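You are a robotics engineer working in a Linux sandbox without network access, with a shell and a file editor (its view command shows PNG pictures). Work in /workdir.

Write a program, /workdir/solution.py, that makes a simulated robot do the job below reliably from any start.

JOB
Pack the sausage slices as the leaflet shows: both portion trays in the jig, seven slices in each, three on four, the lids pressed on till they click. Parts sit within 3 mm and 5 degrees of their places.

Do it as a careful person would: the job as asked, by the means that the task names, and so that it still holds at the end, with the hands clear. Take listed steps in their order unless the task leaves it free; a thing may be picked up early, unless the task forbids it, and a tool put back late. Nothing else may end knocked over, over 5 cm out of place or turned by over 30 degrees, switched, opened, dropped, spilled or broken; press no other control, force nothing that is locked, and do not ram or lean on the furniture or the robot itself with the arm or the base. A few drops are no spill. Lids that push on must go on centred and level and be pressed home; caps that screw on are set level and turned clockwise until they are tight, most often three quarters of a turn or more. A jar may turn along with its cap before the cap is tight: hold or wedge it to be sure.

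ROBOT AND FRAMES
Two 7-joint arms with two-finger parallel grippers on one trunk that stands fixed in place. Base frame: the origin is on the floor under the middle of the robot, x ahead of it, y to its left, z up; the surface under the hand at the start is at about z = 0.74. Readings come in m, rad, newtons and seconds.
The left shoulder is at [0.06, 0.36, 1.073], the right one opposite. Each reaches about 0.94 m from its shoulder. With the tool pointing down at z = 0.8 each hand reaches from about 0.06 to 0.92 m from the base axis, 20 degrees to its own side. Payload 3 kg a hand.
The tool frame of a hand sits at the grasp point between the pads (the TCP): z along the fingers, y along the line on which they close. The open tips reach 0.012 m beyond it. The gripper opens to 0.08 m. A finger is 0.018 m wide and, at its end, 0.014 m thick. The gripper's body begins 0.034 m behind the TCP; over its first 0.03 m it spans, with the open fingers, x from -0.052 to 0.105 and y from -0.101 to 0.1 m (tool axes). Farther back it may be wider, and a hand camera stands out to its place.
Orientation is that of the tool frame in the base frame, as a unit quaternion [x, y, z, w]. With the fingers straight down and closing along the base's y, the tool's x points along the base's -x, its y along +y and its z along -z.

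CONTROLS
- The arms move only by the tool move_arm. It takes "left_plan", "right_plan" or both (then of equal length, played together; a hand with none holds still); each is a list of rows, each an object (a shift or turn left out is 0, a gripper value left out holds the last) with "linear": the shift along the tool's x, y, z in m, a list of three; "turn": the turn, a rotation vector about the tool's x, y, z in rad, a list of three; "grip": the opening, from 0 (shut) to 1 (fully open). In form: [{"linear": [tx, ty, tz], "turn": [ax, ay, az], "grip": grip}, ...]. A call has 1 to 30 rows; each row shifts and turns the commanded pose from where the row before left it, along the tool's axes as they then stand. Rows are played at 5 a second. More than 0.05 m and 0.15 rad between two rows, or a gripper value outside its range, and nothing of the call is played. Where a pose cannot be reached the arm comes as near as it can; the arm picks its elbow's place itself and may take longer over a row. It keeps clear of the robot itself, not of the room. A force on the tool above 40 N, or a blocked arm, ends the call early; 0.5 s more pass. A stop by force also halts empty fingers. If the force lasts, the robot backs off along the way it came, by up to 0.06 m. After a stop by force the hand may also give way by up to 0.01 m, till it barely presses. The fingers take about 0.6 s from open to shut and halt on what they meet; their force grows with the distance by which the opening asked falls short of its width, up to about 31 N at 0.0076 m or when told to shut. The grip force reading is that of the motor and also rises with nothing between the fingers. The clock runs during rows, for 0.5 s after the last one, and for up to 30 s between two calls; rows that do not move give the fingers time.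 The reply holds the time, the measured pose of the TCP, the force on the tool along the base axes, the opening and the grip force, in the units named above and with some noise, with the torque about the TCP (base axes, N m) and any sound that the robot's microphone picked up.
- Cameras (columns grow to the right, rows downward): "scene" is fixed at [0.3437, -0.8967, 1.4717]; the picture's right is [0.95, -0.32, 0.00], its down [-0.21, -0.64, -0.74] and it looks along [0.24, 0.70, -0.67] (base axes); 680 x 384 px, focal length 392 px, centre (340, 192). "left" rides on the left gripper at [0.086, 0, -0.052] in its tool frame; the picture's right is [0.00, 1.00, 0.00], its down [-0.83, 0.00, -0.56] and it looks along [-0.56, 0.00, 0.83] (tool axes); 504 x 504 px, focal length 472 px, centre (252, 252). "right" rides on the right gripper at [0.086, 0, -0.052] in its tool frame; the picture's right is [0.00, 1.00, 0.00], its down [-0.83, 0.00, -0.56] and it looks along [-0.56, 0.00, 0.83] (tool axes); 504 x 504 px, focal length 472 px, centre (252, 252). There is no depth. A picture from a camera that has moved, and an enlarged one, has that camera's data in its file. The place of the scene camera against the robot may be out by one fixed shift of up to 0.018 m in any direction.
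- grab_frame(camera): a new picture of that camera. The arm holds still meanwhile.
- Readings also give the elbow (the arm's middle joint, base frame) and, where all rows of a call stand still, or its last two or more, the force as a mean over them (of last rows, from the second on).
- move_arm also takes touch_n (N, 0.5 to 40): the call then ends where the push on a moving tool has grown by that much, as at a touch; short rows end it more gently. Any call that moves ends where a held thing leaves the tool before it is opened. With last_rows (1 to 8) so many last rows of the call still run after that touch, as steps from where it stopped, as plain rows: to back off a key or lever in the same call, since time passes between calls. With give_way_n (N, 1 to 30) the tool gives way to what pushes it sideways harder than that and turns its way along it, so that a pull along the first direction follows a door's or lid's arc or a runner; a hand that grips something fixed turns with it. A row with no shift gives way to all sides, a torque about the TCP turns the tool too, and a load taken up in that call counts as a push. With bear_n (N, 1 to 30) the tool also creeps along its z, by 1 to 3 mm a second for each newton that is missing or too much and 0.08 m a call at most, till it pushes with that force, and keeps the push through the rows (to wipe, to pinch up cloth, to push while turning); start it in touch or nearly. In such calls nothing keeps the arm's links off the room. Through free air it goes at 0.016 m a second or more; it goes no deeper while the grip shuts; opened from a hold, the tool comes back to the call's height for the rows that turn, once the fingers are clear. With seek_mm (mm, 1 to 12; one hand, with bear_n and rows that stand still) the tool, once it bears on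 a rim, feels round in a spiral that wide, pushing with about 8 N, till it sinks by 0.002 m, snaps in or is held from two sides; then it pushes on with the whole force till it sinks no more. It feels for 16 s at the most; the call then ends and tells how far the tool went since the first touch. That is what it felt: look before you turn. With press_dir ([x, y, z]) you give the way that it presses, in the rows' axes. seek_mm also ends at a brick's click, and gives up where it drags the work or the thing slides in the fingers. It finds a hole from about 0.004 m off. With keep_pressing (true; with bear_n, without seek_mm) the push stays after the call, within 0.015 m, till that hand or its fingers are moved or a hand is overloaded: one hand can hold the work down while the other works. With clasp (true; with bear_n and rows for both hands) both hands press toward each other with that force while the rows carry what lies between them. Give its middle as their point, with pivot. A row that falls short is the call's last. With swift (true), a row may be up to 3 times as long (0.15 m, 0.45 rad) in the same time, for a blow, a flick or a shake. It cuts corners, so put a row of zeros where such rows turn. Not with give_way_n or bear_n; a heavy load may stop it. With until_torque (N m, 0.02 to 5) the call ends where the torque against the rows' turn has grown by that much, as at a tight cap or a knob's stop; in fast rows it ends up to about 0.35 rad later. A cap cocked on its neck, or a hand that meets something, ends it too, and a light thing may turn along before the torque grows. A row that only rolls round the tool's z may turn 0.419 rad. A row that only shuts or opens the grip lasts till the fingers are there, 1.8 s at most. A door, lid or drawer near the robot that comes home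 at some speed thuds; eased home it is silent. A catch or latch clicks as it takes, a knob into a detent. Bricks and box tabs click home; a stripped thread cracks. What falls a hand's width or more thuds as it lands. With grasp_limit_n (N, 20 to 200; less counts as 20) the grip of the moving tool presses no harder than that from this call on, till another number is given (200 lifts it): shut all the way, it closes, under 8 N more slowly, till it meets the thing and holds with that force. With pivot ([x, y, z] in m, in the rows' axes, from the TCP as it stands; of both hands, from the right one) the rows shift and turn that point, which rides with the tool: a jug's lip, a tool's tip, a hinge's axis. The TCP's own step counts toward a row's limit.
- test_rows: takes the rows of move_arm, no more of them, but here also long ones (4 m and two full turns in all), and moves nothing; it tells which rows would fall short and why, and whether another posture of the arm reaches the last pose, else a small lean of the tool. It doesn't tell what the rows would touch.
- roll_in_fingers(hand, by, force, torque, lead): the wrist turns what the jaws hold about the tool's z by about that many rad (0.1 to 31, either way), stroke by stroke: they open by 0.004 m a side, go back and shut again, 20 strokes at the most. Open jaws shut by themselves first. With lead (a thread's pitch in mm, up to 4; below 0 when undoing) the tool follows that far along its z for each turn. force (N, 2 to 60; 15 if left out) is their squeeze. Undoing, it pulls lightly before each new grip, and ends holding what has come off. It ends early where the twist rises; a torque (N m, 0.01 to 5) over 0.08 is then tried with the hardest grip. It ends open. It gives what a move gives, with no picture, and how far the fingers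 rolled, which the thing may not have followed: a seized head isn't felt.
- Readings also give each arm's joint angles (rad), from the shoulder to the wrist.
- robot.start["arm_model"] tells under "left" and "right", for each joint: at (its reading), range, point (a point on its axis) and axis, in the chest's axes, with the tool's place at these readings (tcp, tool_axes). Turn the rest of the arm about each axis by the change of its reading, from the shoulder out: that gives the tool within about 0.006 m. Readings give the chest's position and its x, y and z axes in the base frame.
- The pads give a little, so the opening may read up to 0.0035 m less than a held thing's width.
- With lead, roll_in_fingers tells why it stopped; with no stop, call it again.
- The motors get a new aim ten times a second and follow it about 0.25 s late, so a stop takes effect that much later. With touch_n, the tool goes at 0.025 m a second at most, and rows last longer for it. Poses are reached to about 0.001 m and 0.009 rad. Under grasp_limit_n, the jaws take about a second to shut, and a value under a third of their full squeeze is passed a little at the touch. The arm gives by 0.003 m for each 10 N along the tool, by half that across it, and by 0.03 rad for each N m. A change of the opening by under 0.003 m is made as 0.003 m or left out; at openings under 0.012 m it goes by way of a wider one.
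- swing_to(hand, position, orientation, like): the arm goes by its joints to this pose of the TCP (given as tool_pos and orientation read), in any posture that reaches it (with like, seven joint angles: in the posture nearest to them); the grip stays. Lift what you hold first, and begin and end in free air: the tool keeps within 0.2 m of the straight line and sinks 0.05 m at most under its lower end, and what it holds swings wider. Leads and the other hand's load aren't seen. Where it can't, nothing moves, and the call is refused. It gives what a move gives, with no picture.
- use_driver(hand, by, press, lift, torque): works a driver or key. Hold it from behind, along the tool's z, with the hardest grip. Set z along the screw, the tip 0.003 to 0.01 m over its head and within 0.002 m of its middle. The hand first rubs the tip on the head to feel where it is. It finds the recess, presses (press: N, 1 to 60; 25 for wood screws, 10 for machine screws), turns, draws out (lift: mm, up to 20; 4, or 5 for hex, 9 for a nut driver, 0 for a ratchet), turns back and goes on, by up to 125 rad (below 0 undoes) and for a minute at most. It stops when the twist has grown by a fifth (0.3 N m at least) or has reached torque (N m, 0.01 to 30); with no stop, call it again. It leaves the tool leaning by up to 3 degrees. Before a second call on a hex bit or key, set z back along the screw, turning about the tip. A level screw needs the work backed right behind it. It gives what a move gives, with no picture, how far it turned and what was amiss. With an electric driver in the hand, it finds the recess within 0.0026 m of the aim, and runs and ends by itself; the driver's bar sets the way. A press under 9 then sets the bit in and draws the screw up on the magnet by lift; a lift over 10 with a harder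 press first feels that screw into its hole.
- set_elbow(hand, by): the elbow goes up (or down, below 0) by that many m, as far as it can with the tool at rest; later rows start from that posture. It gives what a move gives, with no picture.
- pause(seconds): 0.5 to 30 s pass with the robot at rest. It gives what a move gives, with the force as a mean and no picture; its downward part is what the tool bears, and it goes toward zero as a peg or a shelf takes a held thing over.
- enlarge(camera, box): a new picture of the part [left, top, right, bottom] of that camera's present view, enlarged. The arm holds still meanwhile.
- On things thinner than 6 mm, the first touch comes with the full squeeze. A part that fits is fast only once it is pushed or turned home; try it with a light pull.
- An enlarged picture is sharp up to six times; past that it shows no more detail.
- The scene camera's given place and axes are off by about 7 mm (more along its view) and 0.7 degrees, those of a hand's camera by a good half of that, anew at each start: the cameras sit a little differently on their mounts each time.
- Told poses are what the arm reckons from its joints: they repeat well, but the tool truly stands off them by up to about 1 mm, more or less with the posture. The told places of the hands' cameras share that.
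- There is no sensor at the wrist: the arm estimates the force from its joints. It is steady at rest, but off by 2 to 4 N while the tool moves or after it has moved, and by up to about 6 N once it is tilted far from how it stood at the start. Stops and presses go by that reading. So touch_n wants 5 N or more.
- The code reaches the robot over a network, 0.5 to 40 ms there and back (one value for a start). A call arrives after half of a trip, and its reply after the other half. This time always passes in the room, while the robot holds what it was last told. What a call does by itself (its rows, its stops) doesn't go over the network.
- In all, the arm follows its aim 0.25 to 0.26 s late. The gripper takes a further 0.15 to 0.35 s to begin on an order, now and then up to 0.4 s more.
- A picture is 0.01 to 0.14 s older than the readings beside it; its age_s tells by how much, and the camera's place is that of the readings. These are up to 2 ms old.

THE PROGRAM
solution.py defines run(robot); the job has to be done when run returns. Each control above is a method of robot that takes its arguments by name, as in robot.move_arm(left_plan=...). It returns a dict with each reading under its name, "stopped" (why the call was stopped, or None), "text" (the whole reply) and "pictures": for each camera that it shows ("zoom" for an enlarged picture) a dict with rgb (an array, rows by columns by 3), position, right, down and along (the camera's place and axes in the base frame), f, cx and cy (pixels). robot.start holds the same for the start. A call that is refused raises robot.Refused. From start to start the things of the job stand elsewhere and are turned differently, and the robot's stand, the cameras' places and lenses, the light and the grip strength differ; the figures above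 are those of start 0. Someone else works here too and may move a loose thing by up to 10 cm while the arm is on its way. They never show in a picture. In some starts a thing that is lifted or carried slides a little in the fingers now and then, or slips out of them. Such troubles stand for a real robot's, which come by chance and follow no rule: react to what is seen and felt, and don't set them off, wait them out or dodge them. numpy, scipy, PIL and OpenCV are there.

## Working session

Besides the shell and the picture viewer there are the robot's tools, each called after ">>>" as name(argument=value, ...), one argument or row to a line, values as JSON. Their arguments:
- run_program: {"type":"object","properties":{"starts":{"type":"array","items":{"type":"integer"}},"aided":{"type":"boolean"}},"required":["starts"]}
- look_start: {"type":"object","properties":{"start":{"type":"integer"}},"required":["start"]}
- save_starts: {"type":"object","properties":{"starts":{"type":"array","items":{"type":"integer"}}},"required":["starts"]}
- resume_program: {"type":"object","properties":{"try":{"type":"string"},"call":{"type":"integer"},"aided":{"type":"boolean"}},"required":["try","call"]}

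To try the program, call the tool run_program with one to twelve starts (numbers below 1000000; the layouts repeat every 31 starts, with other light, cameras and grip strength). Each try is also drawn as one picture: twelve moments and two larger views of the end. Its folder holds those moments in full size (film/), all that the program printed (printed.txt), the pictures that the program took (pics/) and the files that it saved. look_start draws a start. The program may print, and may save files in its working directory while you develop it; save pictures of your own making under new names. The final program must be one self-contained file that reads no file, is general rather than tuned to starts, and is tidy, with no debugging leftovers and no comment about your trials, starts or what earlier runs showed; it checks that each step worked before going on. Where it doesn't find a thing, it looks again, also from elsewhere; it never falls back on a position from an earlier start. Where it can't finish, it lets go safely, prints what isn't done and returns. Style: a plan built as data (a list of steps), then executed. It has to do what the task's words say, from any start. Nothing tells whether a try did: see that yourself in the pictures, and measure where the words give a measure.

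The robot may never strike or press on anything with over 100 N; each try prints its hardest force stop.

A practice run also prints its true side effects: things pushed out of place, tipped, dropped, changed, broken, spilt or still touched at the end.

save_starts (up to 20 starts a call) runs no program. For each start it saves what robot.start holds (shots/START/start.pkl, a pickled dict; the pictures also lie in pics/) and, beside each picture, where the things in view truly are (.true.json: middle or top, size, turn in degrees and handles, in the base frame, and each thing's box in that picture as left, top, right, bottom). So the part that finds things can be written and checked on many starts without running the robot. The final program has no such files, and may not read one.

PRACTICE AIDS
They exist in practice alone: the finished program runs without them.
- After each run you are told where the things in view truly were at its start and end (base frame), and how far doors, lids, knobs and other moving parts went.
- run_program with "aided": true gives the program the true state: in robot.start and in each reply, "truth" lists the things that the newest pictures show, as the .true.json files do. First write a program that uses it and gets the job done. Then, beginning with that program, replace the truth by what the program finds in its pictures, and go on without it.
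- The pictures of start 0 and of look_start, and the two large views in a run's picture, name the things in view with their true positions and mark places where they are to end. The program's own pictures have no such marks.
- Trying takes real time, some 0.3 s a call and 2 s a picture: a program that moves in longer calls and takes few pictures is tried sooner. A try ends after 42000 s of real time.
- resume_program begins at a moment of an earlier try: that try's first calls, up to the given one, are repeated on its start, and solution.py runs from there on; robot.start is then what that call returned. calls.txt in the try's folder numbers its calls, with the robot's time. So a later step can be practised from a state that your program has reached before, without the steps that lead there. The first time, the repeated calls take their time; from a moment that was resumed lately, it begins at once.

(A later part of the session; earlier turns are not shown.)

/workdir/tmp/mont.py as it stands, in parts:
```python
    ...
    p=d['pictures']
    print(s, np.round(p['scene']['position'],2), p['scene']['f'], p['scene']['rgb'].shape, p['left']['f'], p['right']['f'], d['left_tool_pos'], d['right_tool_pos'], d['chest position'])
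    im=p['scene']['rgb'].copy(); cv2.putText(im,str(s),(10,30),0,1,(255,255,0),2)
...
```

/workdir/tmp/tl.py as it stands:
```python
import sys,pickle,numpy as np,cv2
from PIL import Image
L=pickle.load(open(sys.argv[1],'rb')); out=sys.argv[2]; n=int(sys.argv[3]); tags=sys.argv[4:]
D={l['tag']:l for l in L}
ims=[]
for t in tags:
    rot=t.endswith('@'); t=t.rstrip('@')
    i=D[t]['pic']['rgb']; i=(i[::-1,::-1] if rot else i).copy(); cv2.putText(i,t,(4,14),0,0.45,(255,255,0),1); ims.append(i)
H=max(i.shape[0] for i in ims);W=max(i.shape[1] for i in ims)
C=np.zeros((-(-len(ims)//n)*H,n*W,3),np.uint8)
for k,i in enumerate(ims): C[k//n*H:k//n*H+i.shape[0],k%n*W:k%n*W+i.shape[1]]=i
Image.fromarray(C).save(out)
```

View /workdir/tmp/a.png

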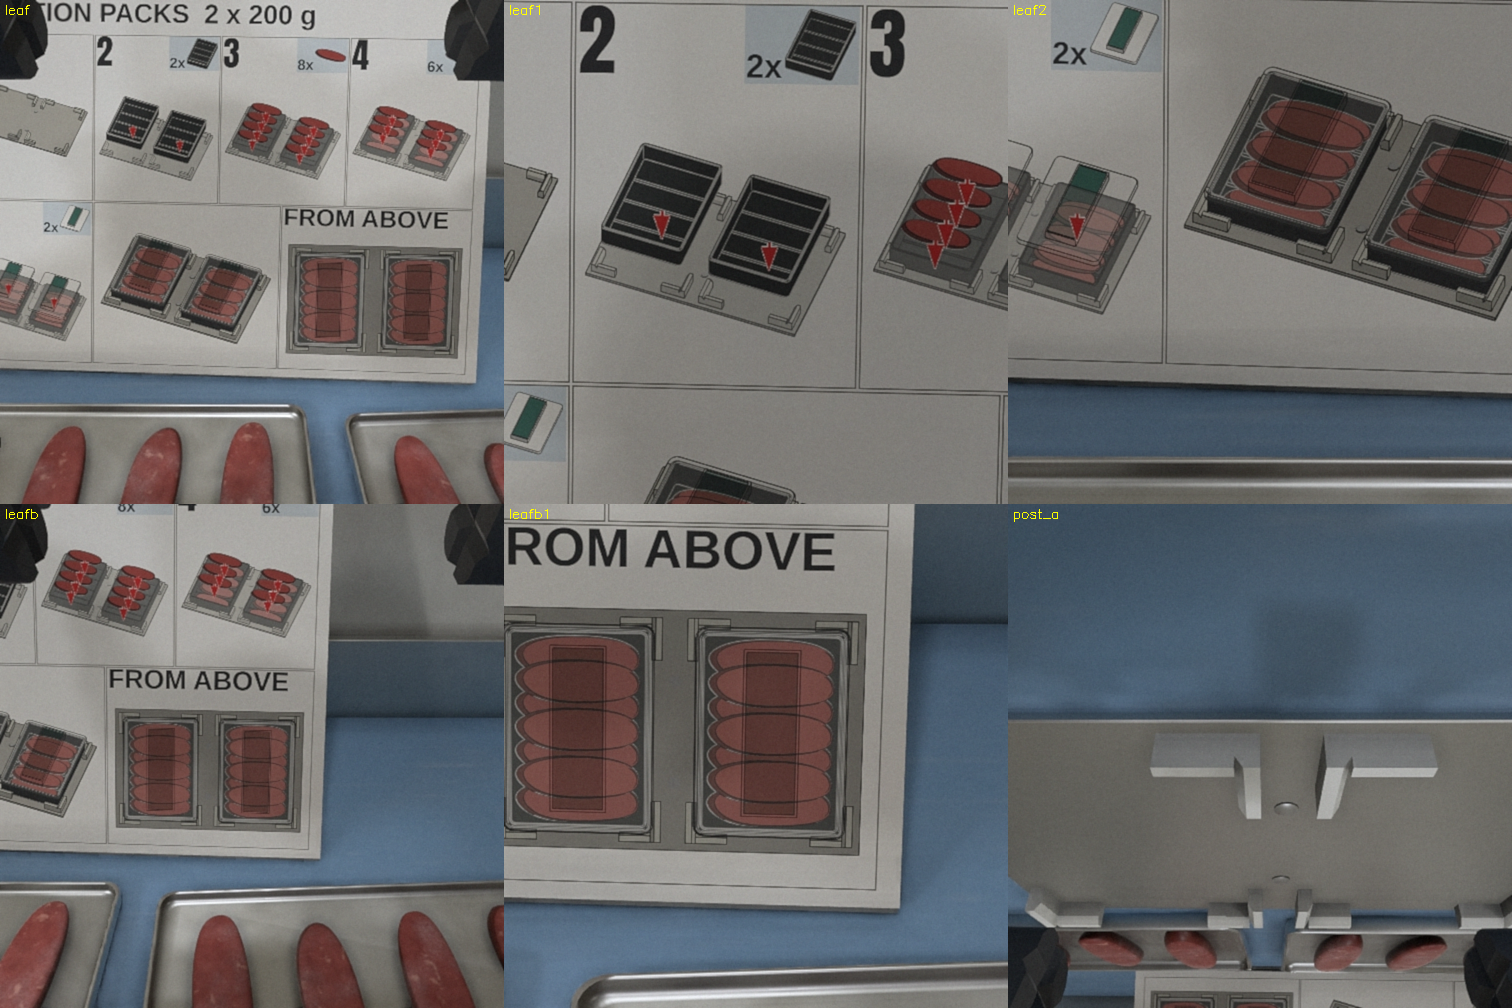

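View /workdir/tmp/b.png

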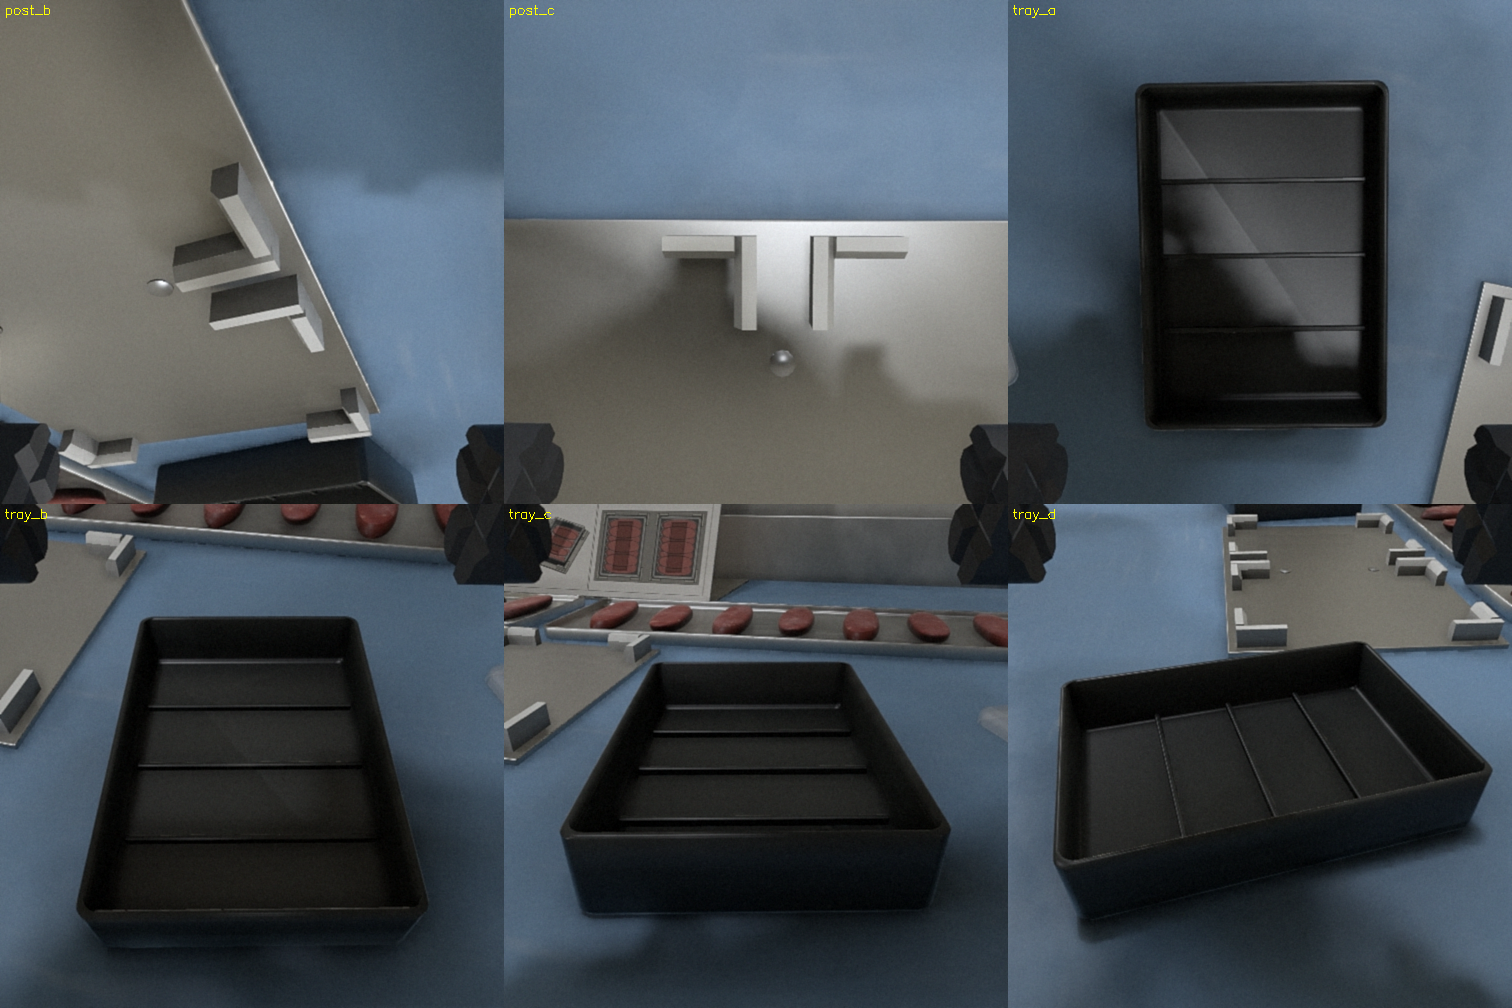

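```bash
cd /workdir; python3 tmp/tl.py runs/004_start0/log.pkl tmp/a.png 3 lid_a lid_b@ lid_c@ lid_d@ sl_c@ fing0.45; python3 tmp/tl.py runs/004_start0/log.pkl tmp/b.png 4 jig0 jig1 jig2 jig3 jig5 jig6 jig8 jig9; python3 - <<'E'
import pickle,numpy as np
L=pickle.load(open('/workdir/runs/004_start0/log.pkl','rb'))
for l in L[-12:]: print(l['tag'],l['pos'],l['j'])
print(L[-8]['truth'])
E
```

```text
tray_c [0.4052, -0.3592, 0.8543] [-0.218, -0.007, 0.349, 2.728, 2.527, 0.058, -2.588]
tray_d [0.4911, -0.4136, 0.871] [-0.34, 0.075, 0.169, 2.578, 0.489, 0.572, -2.093]
lid_a [0.5554, -0.5342, 0.9095] [-0.279, 0.407, 0.059, 1.923, -0.365, 1.314, -0.435]
lid_b [0.477, -0.5688, 0.877] [-0.545, 0.103, 0.075, 2.545, 0.113, 0.45, -0.972]
lid_c [0.4299, -0.5886, 0.8438] [-0.829, 0.143, 0.258, 2.609, 1.374, 0.403, -2.278]
lid_d [0.4776, -0.4674, 0.8475] [0.719, 0.525, -0.75, 2.234, 2.876, -0.325, -1.723]
sl_a [0.5405, -0.4587, 0.8816] [-0.07, 0.449, -0.024, 1.948, 2.859, -0.567, -2.473]
sl_b [0.5498, -0.4581, 0.8773] [-0.082, 0.476, -0.009, 1.915, 2.855, -0.571, -2.492]
sl_c [0.7198, -0.4491, 0.8254] [-0.438, 0.864, 0.485, 1.484, 2.44, -0.401, -2.758]
fing1 [0.6832, -0.4491, 0.8532] [-0.349, 0.794, 0.304, 1.443, 2.854, -0.574, -3.101]
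fing0.45 [0.6832, -0.4491, 0.8532] [-0.349, 0.794, 0.304, 1.443, 2.854, -0.574, -3.101]
fing0 [0.6832, -0.4491, 0.8532] [-0.349, 0.794, 0.304, 1.443, 2.854, -0.574, -3.101]
[{'name': 'portion tray', 'centre': [0.572, 0.163, 0.756], 'size': [0.114, 0.16, 0.032], 'yaw': -80.0, 'tilt': 0, 'foot_top_z': [0.74, 0.772]}, {'name': 'frozen sausage slice', 'centre': [0.772, 0.336, 0.749], 'size': [0.096, 0.034, 0.01], 'yaw': -2.0, 'tilt': 0, 'foot_top_z': [0.744, 0.754]}, {'name': 'frozen sausage slice', 'centre': [0.766, 0.275, 0.749], 'size': [0.096, 0.034, 0.01], 'yaw': 176.0, 'tilt': 0, 'foot_top_z': [0.744, 0.754]}, {'name': 'frozen sausage slice', 'centre': [0.774, 0.214, 0.749], 'size': [0.096, 0.034, 0.01], 'yaw': 3.0, 'tilt': 0, 'foot_top_z': [0.744, 0.754]}, {'name': 'frozen sausage slice', 'centre': [0.773, 0.153, 0.749], 'size': [0.096, 0.034, 0.01], 'yaw': -178.0, 'tilt': 0, 'foot_top_z': [0.744, 0.754]}, {'name': 'frozen sausage slice', 'centre': [0.771, 0.092, 0.749], 'size': [0.096, 0.034, 0.01], 'yaw': 4.0, 'tilt': 0, 'foot_top_z': [0.744, 0.754]}, {'name': 'frozen sausage slice', 'centre': [0.775, 0.031, 0.749], 'size': [0.096, 0.034, 0.01], 'yaw': 176.0, 'tilt': 0, 'foot_top_z': [0.744, 0.754]}, {'name': 'frozen sausage slice', 'centre': [0.775, -0.03, 0.749], 'size': [0.096, 0.034, 0.01], 'yaw': -4.0, 'tilt': 0, 'foot_top_z': [0.744, 0.754]}, {'name': 'portion tray', 'centre': [0.496, -0.341, 0.756], 'size': [0.114, 0.16, 0.032], 'yaw': -78.0, 'tilt': 0, 'foot_top_z': [0.74, 0.772]}, {'name': 'frozen sausage slice', 'centre': [0.764, -0.144, 0.749], 'size': [0.096, 0.034, 0.01], 'yaw': 6.0, 'tilt': 0, 'foot_top_z': [0.744, 0.754]}, {'name': 'frozen sausage slice', 'centre': [0.763, -0.205, 0.749], 'size': [0.096, 0.034, 0.01], 'yaw': -174.0, 'tilt': 0, 'foot_top_z':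 [0.744, 0.754]}, {'name': 'frozen sausage slice', 'centre': [0.767, -0.266, 0.749], 'size': [0.096, 0.034, 0.01], 'yaw': 2.0, 'tilt': 0, 'foot_top_z': [0.744, 0.754]}, {'name': 'frozen sausage slice', 'centre': [0.777, -0.327, 0.749], 'size': [0.096, 0.034, 0.01], 'yaw': -178.0, 'tilt': 0, 'foot_top_z': [0.744, 0.754]}, {'name': 'frozen sausage slice', 'centre': [0.775, -0.388, 0.749], 'size': [0.096, 0.034, 0.01], 'yaw': -1.0, 'tilt': 0, 'foot_top_z': [0.744, 0.754]}, {'name': 'frozen sausage slice', 'centre': [0.781, -0.449, 0.749], 'size': [0.096, 0.034, 0.01], 'yaw': -177.0, 'tilt': 0, 'foot_top_z': [0.744, 0.754]}, {'name': 'frozen sausage slice', 'centre': [0.777, -0.51, 0.749], 'size': [0.096, 0.034, 0.01], 'yaw': 5.0, 'tilt': 0, 'foot_top_z': [0.744, 0.754]}]
```

View /workdir/tmp/a.png

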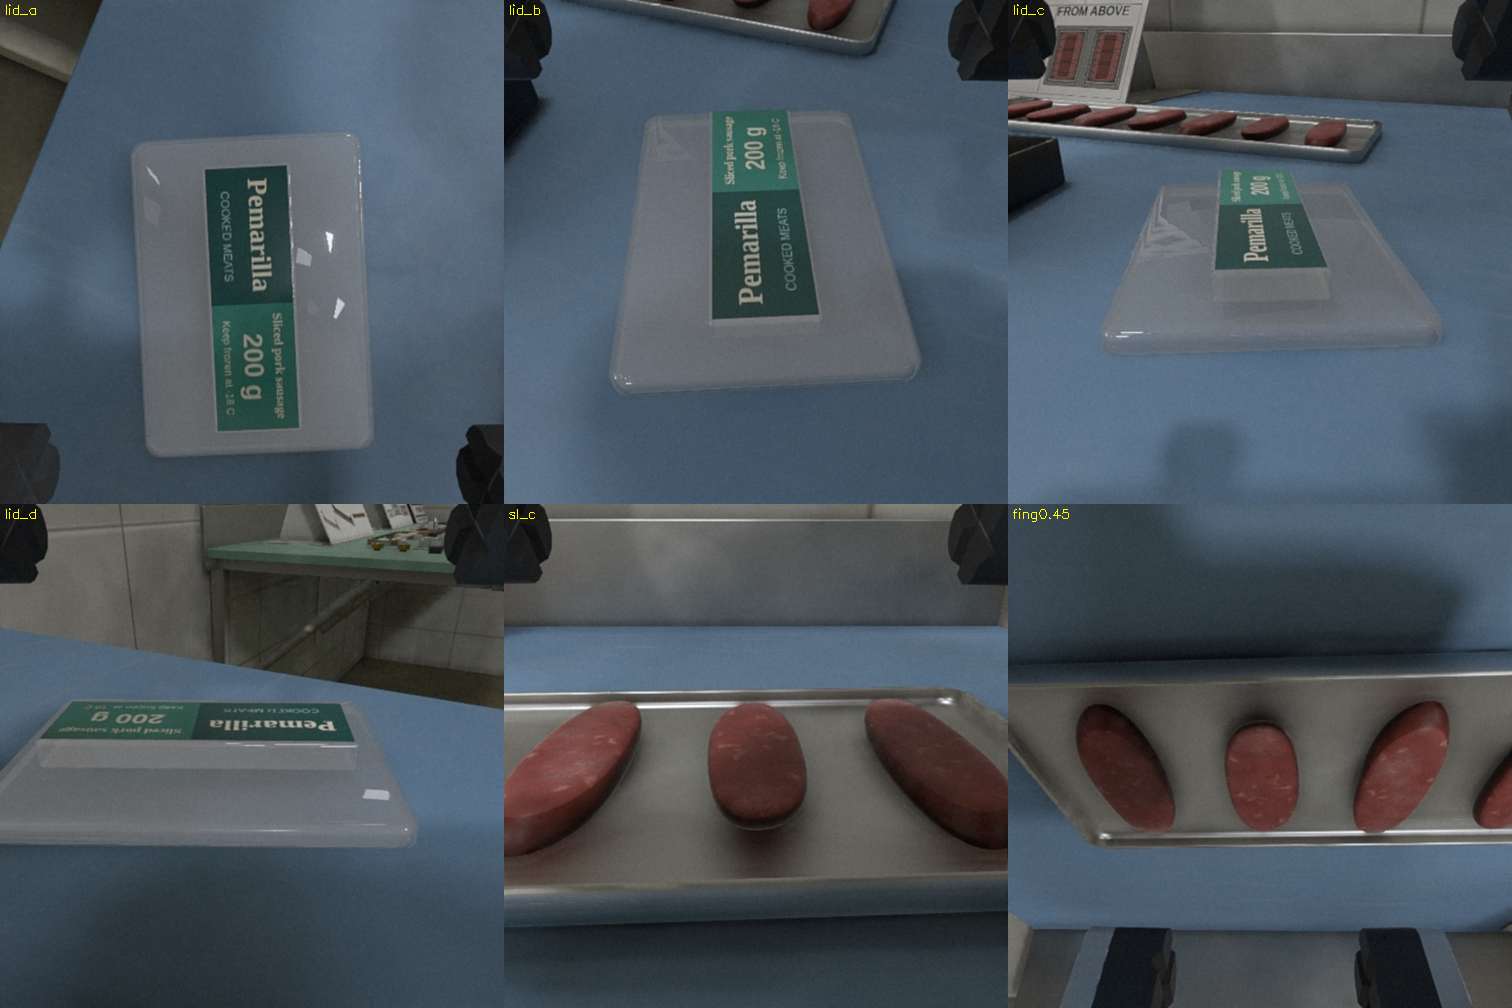

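View /workdir/tmp/b.png

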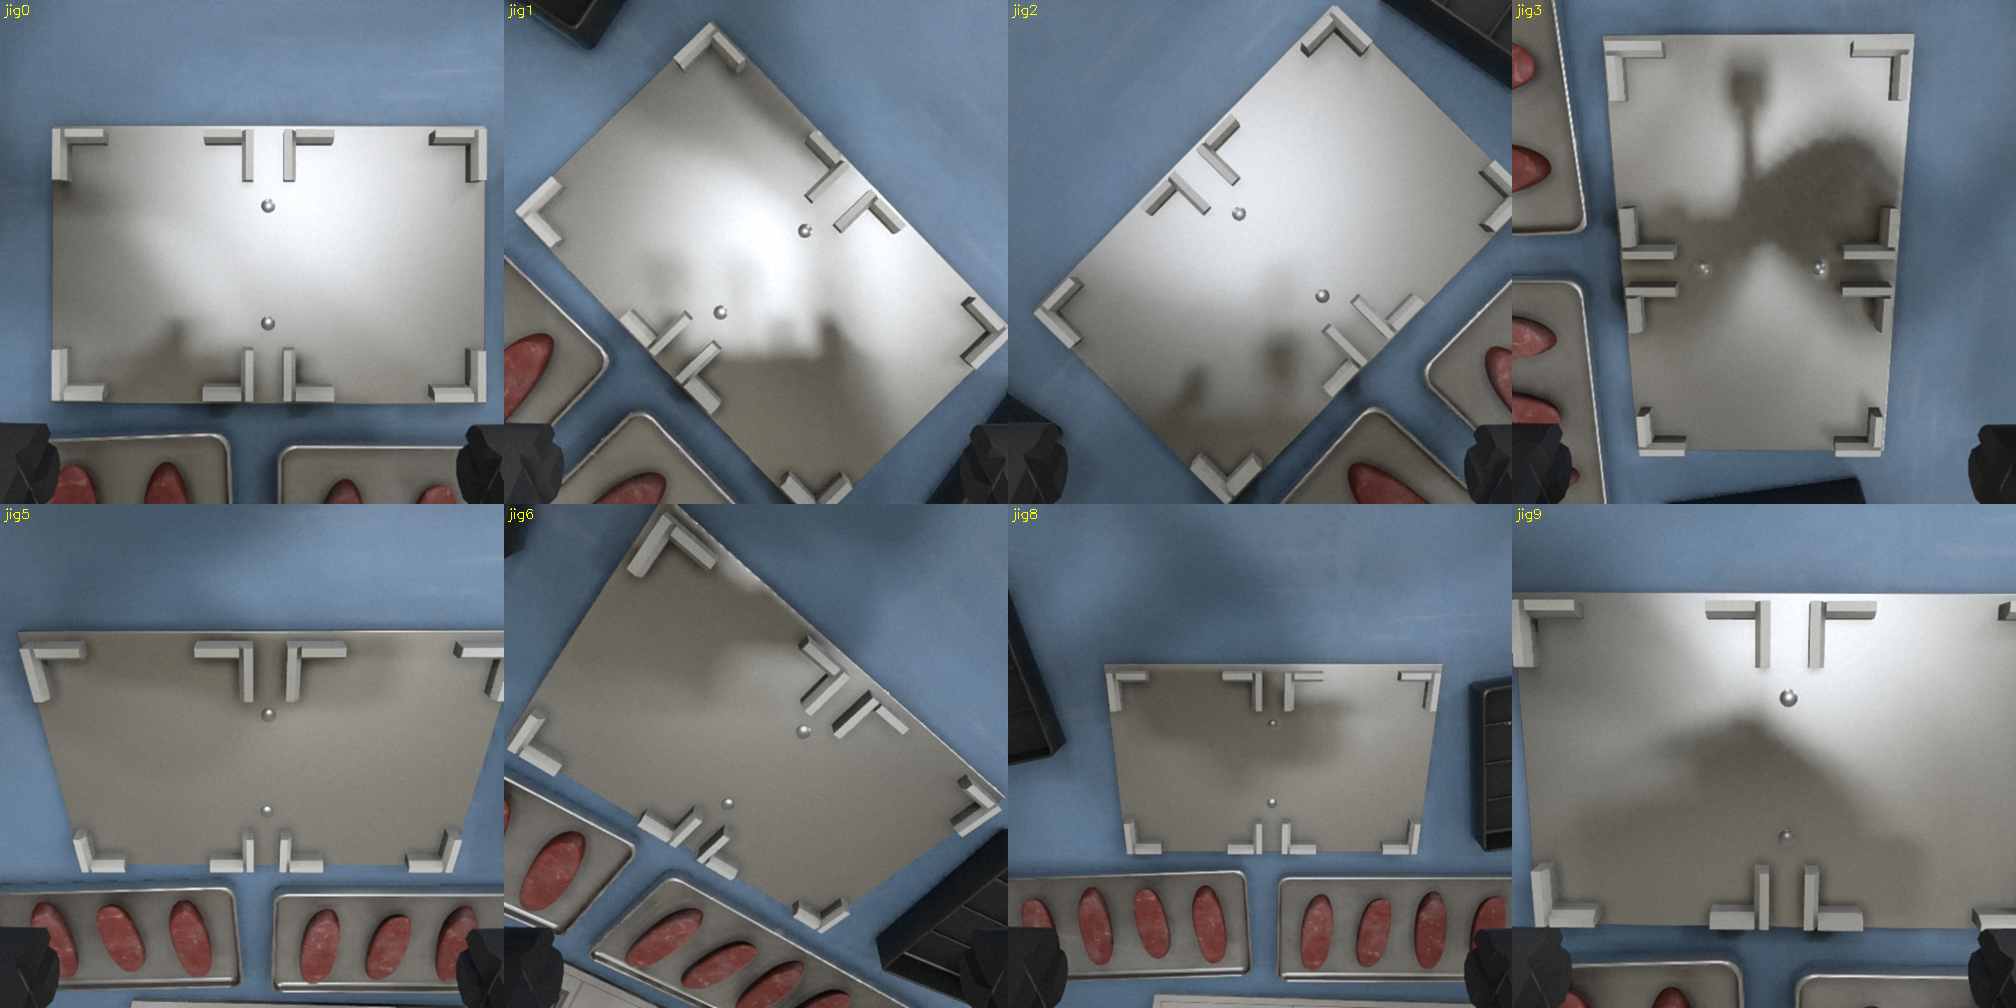

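```bash
cd /workdir; cat > tmp/mount.py <<'E'
import pickle,numpy as np
from scipy.spatial.transform import Rotation as Rot
A=[]
for s in range(20):
    d=pickle.load(open(f'shots/{s}/start.pkl','rb'))
    for h in ('left','right'):
        p=d['pictures'][h]; R=Rot.from_quat(d[h+'_orientation']).as_matrix()
        A.append(np.r_[R.T@(p['position']-d[h+'_tool_pos']),R.T@p['along'],R.T@p['right']])
A=np.array(A); np.set_printoptions(precision=5,suppress=True); print(A.mean(0),A.std(0))
L=pickle.load(open('runs/004_start0/log.pkl','rb'));A=[]
for l in L:
    p=l['pic']; R=Rot.from_quat(l['q']).as_matrix()
    A.append(np.r_[R.T@(p['position']-l['pos']),R.T@p['along'],R.T@p['right']])
A=np.array(A); print(A.mean(0),A.std(0))
E
python3 tmp/mount.py
cat > tmp/v0.py <<'E'
import numpy as np, cv2, pickle
from scipy.spatial.transform import Rotation as Rot
from scipy.optimize import least_squares
from PIL import Image
np.set_printoptions(precision=4,suppress=True,linewidth=170)
def Rz(a): return Rot.from_euler('z',a).as_matrix()
class View:
    def __init__(s,pic,cal=np.zeros(6)):
        s.rgb=pic['rgb']; s.f=pic['f']; s.c=np.array([pic['cx'],pic['cy']])-0.5
        U,_,Vt=np.linalg.svd(np.c_[pic['right'],pic['down'],pic['along']]); s.R0=U@Vt; s.t0=np.array(pic['position'],float); s.set(cal)
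    def set(s,cal):
        s.t=s.t0+s.R0@cal[:3]; s.R=s.R0@Rot.from_rotvec(cal[3:]).as_matrix(); return s
    def px(s,P):
        Q=(np.asarray(P)-s.t)@s.R; return s.f*Q[...,:2]/Q[...,2:]+s.c
    def ray(s,uv):
        uv=np.atleast_2d(uv); return np.c_[(uv-s.c)/s.f,np.ones(len(uv))]@s.R.T
    def at(s,uv,z):
        d=s.ray(uv); return s.t+d*((z-s.t[2])/d[:,2:])
def edges(F,uv,n,L):
    s=np.arange(-L-1,L+1.01,0.5); t=np.c_[-n[:,1],n[:,0]]
    prof=0
    for k in (-1.5,0,1.5):
        P=(uv+k*t)[:,None,:]+s[None,:,None]*n[:,None,:]
        prof=prof+cv2.remap(F,P[...,0].astype('f4'),P[...,1].astype('f4'),cv2.INTER_LINEAR,borderValue=np.nan)/3
    g=prof[:,:-4]-prof[:,4:]; ok=np.isfinite(g).all(1); g=np.nan_to_num(g)
    i=g.argmax(1); ok&=(i>0)&(i<g.shape[1]-1); i=np.clip(i,1,g.shape[1]-2); r=np.arange(len(i))
    a,b,c=g[r,i-1],g[r,i],g[r,i+1]
    return s[2:-2][i]+0.25*(a-c)/np.minimum(a-2*b+c,-1e-9),np.where(ok,b,0)
def outline(v,P,step=4):
    uv=v.px(P); idx=cv2.convexHull(uv.astype('f4'),returnPoints=False)[:,0]; idx=np.r_[idx,idx[0]]
    seg=np.diff(uv[idx],axis=0); ln=np.linalg.norm(seg,axis=1); cum=np.r_[0,np.cumsum(ln)]
    s=np.arange(step/2,cum[-1],step); k=np.searchsorted(cum,s)-1; w=((s-cum[k])/ln[k])[:,None]
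    n=np.c_[seg[k,1],-seg[k,0]]/ln[k,None]
    z=((P-v.t)@v.R[:,2])[:,None]; w=w/z[idx[k+1]]/(w/z[idx[k+1]]+(1-w)/z[idx[k]])
    return idx[k],idx[k+1],w,n
def draw(v,segs,scale=2,col=(255,255,0),im=None):
    if im is None: im=cv2.resize(v.rgb,None,fx=scale,fy=scale,interpolation=cv2.INTER_CUBIC)
    for P in segs:
        cv2.polylines(im,[np.round(((v.px(np.array(P))+0.5)*scale-0.5)*16).astype(np.int32)],False,col,1,cv2.LINE_AA,4)
    return im
E
cat > tmp/cal0.py <<'E'
from v0 import *
L={l['tag']:l for l in pickle.load(open('/workdir/runs/004_start0/log.pkl','rb'))}
V=[View(L[f'jig{k}']['pic']) for k in range(10)]
def notblue(rgb):
    f=cv2.GaussianBlur(rgb.astype('f4'),(0,0),0.7); return (f[...,0]-f[...,2])/(f[...,0]+f[...,2]+60)
F=[notblue(v.rgb) for v in V]
print(V[0].at([[53,127],[486,127],[53,403],[486,403]],0.744))
def pts(x):
    a,b=x[3],x[4]; s=np.r_[np.linspace(-0.55,0.55,20)]; t=np.r_[np.linspace(-0.68,-0.35,10),np.linspace(0.35,0.68,10)]
    P=np.r_[np.c_[s*a,0*s+b],np.c_[s*a,0*s-b],np.c_[0*t+a,t*b],np.c_[0*t-a,t*b]]
    N=np.repeat([[0,1,0],[0,-1,0],[1,0,0],[-1,0,0]],20,0); R=Rz(x[2])
    return np.c_[P,0*P[:,0]]@R.T+[x[0],x[1],x[5]],N@R.T
c=V[0].at([[53,127],[486,127],[53,403],[486,403]],0.744).mean(0)
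x=np.r_[c[:2],0,0.096,0.151,0.744,np.zeros(6)]
for Lw in (14,10,5,3,3):
    obs=[]
    P,N=pts(x)
    for v,f in zip(V,F):
        v.set(x[6:]); uv=v.px(P); T=np.cross(N,[0,0,1]); t=v.px(P+1e-3*T)-uv; t/=np.linalg.norm(t,axis=1)[:,None]; n=np.c_[t[:,1],-t[:,0]]
        n*=np.sign(((v.px(P+1e-3*N)-uv)*n).sum(1))[:,None]
        d,g=edges(f,uv,n,Lw); ok=(g>0.03)&(((v.t-P)*N).sum(1)<0.0)
        obs.append((ok,uv+d[:,None]*n,n))
    def res(x):
        P,_=pts(x); return np.concatenate([((v.set(x[6:]).px(P)-u)*n).sum(1)[ok] for v,(ok,u,n) in zip(V,obs)])
    r=least_squares(res,x,loss='soft_l1',f_scale=0.3,x_scale=1e-3); x=r.x
    print(x,np.std(r.fun),len(r.fun))
P,_=pts(x)
for v,(ok,u,n) in zip(V,obs):
    e=((v.set(x[6:]).px(P)-u)*n).sum(1); print([ (round(float(e[k*20:k*20+20][ok[k*20:k*20+20]].mean()),2),round(float(e[k*20:k*20+20][ok[k*20:k*20+20]].std()),2)) if ok[k*20:k*20+20].any() else None for k in range(4)])
print(np.sqrt(np.diag(np.linalg.inv(r.jac.T@r.jac)))*0.3*1000)
np.save('cal0.npy',x)
E
cd tmp; python3 cal0.py
```

```text
[ 0.08645  0.00011 -0.0515  -0.56237  0.00017  0.82689  0.0001   1.
 -0.00014] [0.00061 0.00034 0.00084 0.00076 0.0009  0.00052 0.00102 0.      0.00102]
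[ 0.08654  0.      -0.05129 -0.5621  -0.00009  0.82708 -0.00016  1.
  0.     ] [0.00035 0.00022 0.00018 0.00062 0.00086 0.00042 0.0008  0.00003 0.00085]
[[ 0.4875 -0.2262  0.744 ]
 [ 0.4874  0.0769  0.744 ]
 [ 0.6806 -0.2263  0.744 ]
 [ 0.6809  0.077   0.744 ]]
[ 0.5811 -0.0793  0.0015  0.0957  0.1488  0.7423  0.0002 -0.0023  0.0076  0.     -0.0089 -0.0039] 0.3684877708036043 658
[ 0.5811 -0.0793  0.0011  0.0957  0.1488  0.7423  0.0002 -0.0022  0.0076  0.0002 -0.009  -0.0036] 0.5168431474529891 660
[ 0.5811 -0.0792  0.0014  0.0958  0.1489  0.7423  0.0001 -0.0022  0.0074  0.0003 -0.0088 -0.0039] 0.2614650907398005 667
[ 0.5811 -0.0792  0.0015  0.0958  0.1489  0.7423  0.0001 -0.0022  0.0073  0.0003 -0.0087 -0.004 ] 0.26286888322267177 672
[ 0.5811 -0.0792  0.0014  0.0958  0.1489  0.7423  0.0001 -0.0022  0.0073  0.0003 -0.0087 -0.0039] 0.26383346326944995 672
[(-0.39, 0.16), (0.26, 0.14), (-0.17, 0.3), (-0.17, 0.04)]
[(0.16, 0.11), (-0.04, 0.09), (-0.04, 0.25), (0.08, 0.1)]
[(0.15, 0.16), (-0.05, 0.16), (0.11, 0.26), (-0.04, 0.16)]
[(0.0, 0.15), (-0.28, 0.16), (0.1, 0.15), (0.09, 0.16)]
[None, (-0.26, 0.12), (0.37, 0.12), (-0.1, 0.2)]
[(-0.2, 0.15), (-0.01, 0.56), (-0.18, 0.08), None]
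[(0.13, 0.09), (-0.26, 0.15), (-0.37, 0.1), None]
[(-0.03, 0.12), (0.04, 0.12), (0.02, 0.11), None]
[(0.13, 0.16), (0.24, 0.1), (0.12, 0.23), None]
[None, (0.33, 0.12), (-0.12, 0.29), (0.11, 0.15)]
[0.0233 0.0233 0.823  0.0987 0.1448 0.0741 0.1305 0.1203 0.315  0.3171 0.362  0.7834]
```

```bash
cd /workdir/tmp; cat > meas.py <<'E'
from v0 import *
L={l['tag']:l for l in pickle.load(open('/workdir/runs/004_start0/log.pkl','rb'))}
x=np.load('cal0.npy'); cal=x[6:]
V={k:View(l['pic'],cal) for k,l in L.items()}
def ortho(v,c,yaw,z,hx,hy,res=0.0002,gain=1):
    a=np.arange(-hx,hx,res); b=np.arange(-hy,hy,res); A,B=np.meshgrid(a,b,indexing='ij')
    P=np.stack([A,B,0*A],-1)@Rz(yaw).T+[c[0],c[1],z]; uv=v.px(P).astype('f4')
    return a,b,np.clip(cv2.remap(v.rgb.astype('f4'),uv[...,0],uv[...,1],cv2.INTER_CUBIC)*gain,0,255)
def peaks(a,prof,th):
    g=np.gradient(cv2.GaussianBlur(prof.reshape(-1,1).astype('f4'),(0,0),1)[:,0]); G=abs(g)
    return [(round(a[i]*1000,1),round(float(g[i]),1)) for i in range(1,len(g)-1) if G[i]>th and G[i]>=G[i-1] and G[i]>G[i+1]]
def tri(obs):
    A=np.zeros((3,3));b=np.zeros(3)
    for k,uv in obs:
        d=V[k].ray(np.array(uv,float))[0]; d/=np.linalg.norm(d); M=np.eye(3)-np.outer(d,d); A+=M; b+=M@V[k].t
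    return np.linalg.solve(A,b)
if __name__=='__main__':
    J=np.r_[x[:2],0.74]
    for nm,o in dict(outer_top_left=[('post_c',(159,237)),('post_a',(143,262))],inner_end=[('post_c',(253,330)),('post_a',(253,308))],scr=[('post_c',(278,363)),('post_a',(278,304))]).items(): print(nm,(tri(o)-J)*1000)
    for z in (0.7425,0.755):
        a,b,im=ortho(V['post_c'],x[:2],x[2],z,0.1,0.06); g=im.mean(2)
        print('z',z,'along x at y=-35',peaks(a[:200],g[:200,(b>-0.04)&(b<-0.03)].mean(1),0.8))
        print('along y at x=-70',peaks(b,g[(a>-0.075)&(a<-0.065)].mean(0),0.8))
    # tray
    T=np.array([0.496,-0.341]); yaw=np.radians(12)
    a,b,im=ortho(V['tray_a'],T,yaw,0.772,0.09,0.065); g=im.mean(2)
    print('rim x',peaks(a,g[:,(b>-0.01)&(b<0.01)].mean(1),0.6)); print('rim y',peaks(b,g[(a>-0.03)&(a<-0.01)].mean(0),0.4))
    for k in ('tray_a','tray_b','tray_c'):
        a,b,im2=ortho(V[k],T,yaw,0.743,0.09,0.065); g=im2.mean(2)
        print(k,'floor x',peaks(a,g[:,(b>0.02)&(b<0.035)].mean(1),0.6))
    T=np.array([0.54,-0.544]); yaw=np.radians(26)
    for k in ('lid_a','lid_b','lid_c','lid_d'):
        a,b,im3=ortho(V[k],T,yaw,0.762,0.095,0.07); g=im3[...,1]-im3[...,0]*0.5-im3[...,2]*0.5
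        print(k,'label x',peaks(a,g[:,(b>-0.02)&(b<-0.017)].mean(1),0.9)); print('label y',peaks(b,g[(a>-0.008)&(a<-0.003)].mean(0),0.9))
    for k in ('fing1','fing0.45','fing0'):
        v=V[k]; R=Rot.from_quat(L[k]['q']).as_matrix(); p=np.array(L[k]['pos']); w={'fing1':0.04,'fing0.45':0.018,'fing0':0}[k]
        segs=[]
        for s in (1,-1):
            for X in (0.009,-0.009):
                segs.append(np.array([[X,s*w,-0.02],[X,s*w,0.012],[X,s*(w+0.014),0.012],[X,s*(w+0.014),-0.02]])@R.T+p)
        v.rgb=np.clip(v.rgb*1.8,0,255).astype('u1')
        Image.fromarray(draw(v,segs)[700:]).save(f'f_{k}.png')
    Image.fromarray(np.vstack([np.array(Image.open(f'f_{k}.png')) for k in ('fing1','fing0.45','fing0')])).save('a.png')
E
python3 meas.py | sed 's/np.float64//g'
```

```text
outer_top_left [-89.141  -42.6636  15.7326]
inner_end [-55.4285  -9.3295  13.5552]
scr [-40.161    0.477    3.6522]
z 0.7425 along x at y=-35 [((-97.6), -1.2), ((-96.2), -2.4), ((-95.4), 22.7), ((-93.4), -1.3), ((-91.6), -1.1), ((-89.8), -10.0), ((-89.0), 7.7), ((-86.4), -0.9), ((-83.4), -20.7), ((-80.8), -8.5), ((-76.6), 0.9)]
along y at x=-70 [((-45.8), -0.9), ((-44.0), -0.8), ((-20.6), 3.1), ((-17.8), 1.2), ((-15.2), 17.4), ((-12.4), 0.9), ((-9.4), 2.6), ((9.0), -2.4), ((10.8), -26.6), ((12.0), 31.6), ((13.2), -1.3), ((17.8), -8.0), ((19.2), -0.8), ((20.2), 11.3)]
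z 0.755 along x at y=-35 [((-97.4), -1.4), ((-96.2), -2.3), ((-95.4), 24.4), ((-93.6), -1.5), ((-92.0), -1.2), ((-90.2), -9.3), ((-89.6), 8.1), ((-84.4), -22.0), ((-81.8), -6.9)]
along y at x=-70 [((-48.4), -0.8), ((-44.6), -0.9), ((-43.2), -0.8), ((-19.8), 2.7), ((-17.6), 2.9), ((-14.8), 17.7), ((-12.2), 0.9), ((7.8), -2.7), ((9.4), -27.4), ((10.6), 33.0), ((11.6), -1.4), ((16.0), -7.8), ((18.2), 10.6)]
rim x [((-81.0), -9.4), ((-80.2), 5.5), ((-79.2), -8.6), ((-76.6), -1.1), ((-71.0), 1.0), ((-69.2), 9.3), ((-68.0), -4.3), ((-38.4), -5.2), ((-37.6), 5.6), ((-36.6), -8.9), ((-35.8), 9.8), ((-34.6), -0.6), ((-4.2), -13.0), ((-3.4), 5.3), ((-2.6), -4.2), ((-1.8), 10.3), ((12.6), -0.6), ((17.0), -0.8), ((20.4), -0.9), ((22.4), -1.2), ((25.0), -1.0), ((26.4), -1.3), ((27.6), -1.5), ((29.4), -2.2), ((30.4), 2.4), ((32.6), -1.6), ((61.8), 4.0), ((62.8), -1.6), ((63.6), 2.4), ((64.6), -5.3), ((76.6), 4.3), ((77.8), -3.3), ((78.6), 5.4), ((79.4), -3.7), ((81.2), 0.7), ((82.2), 0.8), ((83.6), 0.8), ((84.4), 0.6), ((85.4), 0.6)]
rim y [((-61.8), -0.4), ((-60.8), -0.5), ((-57.0), -7.8), ((-56.0), 4.2), ((-55.0), -3.8), ((-52.8), -0.9), ((-52.0), -0.8), ((-48.6), -0.5), ((-47.4), 0.6), ((-46.0), 3.2), ((-39.2), 0.5), ((-38.0), 0.5), ((-37.0), 0.7), ((-34.8), 0.8), ((-32.4), 0.8), ((-31.6), 0.8), ((-30.0), 1.0), ((-27.2), 0.9), ((-26.4), 1.0), ((-24.2), 0.9), ((-23.0), 0.5), ((-21.8), 0.7), ((-20.8), 0.5), ((-20.0), 0.6), ((43.2), -2.3), ((45.0), -4.5), ((52.8), 1.7), ((55.0), 13.8), ((55.8), -9.4), ((56.6), 11.0), ((59.6), 0.5), ((61.0), 0.6)]
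tray_a floor x [((-89.4), -8.1), ((-88.6), 4.0), ((-87.4), -8.0), ((-85.0), -1.5), ((-83.6), -0.8), ((-78.6), 0.7), ((-78.0), 0.7), ((-76.0), 11.2), ((-74.6), -6.1), ((-42.2), 0.8), ((-41.2), -5.7), ((-40.2), 11.7), ((-39.2), -13.4), ((-38.0), 7.7), ((-3.6), 1.3), ((-2.6), -10.9), ((-1.4), 10.3), ((-0.4), -11.0), ((0.6), 11.4), ((1.8), -1.0), ((34.8), 1.1), ((36.0), -14.6), ((37.0), 5.8), ((38.2), -2.0), ((39.2), 10.4), ((44.6), -0.6), ((47.8), -0.9), ((49.4), -0.9), ((51.0), -0.8), ((52.2), -0.7), ((53.6), -0.8), ((55.2), -0.9), ((56.4), -1.6), ((57.6), -1.8), ((72.2), 5.2), ((73.8), -3.3), ((74.6), 2.5), ((75.8), -6.8), ((87.4), 0.6), ((89.2), 7.2)]
tray_b floor x [((-87.6), -0.7), ((-86.2), -1.0), ((-84.6), -0.9), ((-83.2), -0.6), ((-82.2), 3.5), ((-81.0), -1.1), ((-79.0), -0.7), ((-77.8), -1.1), ((-73.2), 1.1), ((-69.0), 5.9), ((-68.2), -6.5), ((-66.6), 0.7), ((-40.4), -4.8), ((-38.6), 8.3), ((-37.4), -4.6), ((-36.6), 2.5), ((-35.6), -0.9), ((-1.8), -5.7), ((0.4), 9.3), ((1.6), -3.6), ((2.6), 0.9), ((36.6), -4.5), ((39.2), 8.0), ((40.8), -3.5), ((42.0), 0.8), ((71.8), -0.6), ((74.2), 9.0), ((75.8), -7.1), ((78.4), -4.8)]
tray_c floor x [((-88.0), -1.1), ((-86.6), -2.1), ((-84.8), 4.2), ((-84.0), -5.8), ((-48.2), 4.3), ((-46.8), 5.1), ((-45.6), -6.6), ((-44.4), -3.5), ((-41.2), -3.3), ((-36.8), 10.9), ((-35.4), -8.4), ((-34.0), 0.8), ((-2.6), -3.3), ((2.4), 8.3), ((4.0), -4.6), ((5.8), 0.6), ((35.6), -2.8), ((41.6), 7.4), ((43.8), -5.1), ((46.4), 0.7), ((70.6), -0.6), ((73.2), 4.3), ((77.2), -2.1), ((80.8), -2.5)]
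lid_a label x [((-64.8), 1.4), ((2.2), 1.3), ((63.6), -2.2)]
label y [((-19.8), 1.8), ((19.8), -1.3)]
lid_b label x [((-65.2), 1.2), ((1.6), 1.3), ((62.6), -1.2), ((63.4), -1.5)]
label y [((-19.8), 2.1), ((0.6), -1.2), ((20.0), -2.5)]
lid_c label x []
label y [((-19.4), 1.4), ((20.0), -1.5)]
lid_d label x [((1.8), 1.3), ((63.8), -1.1)]
label y []
```

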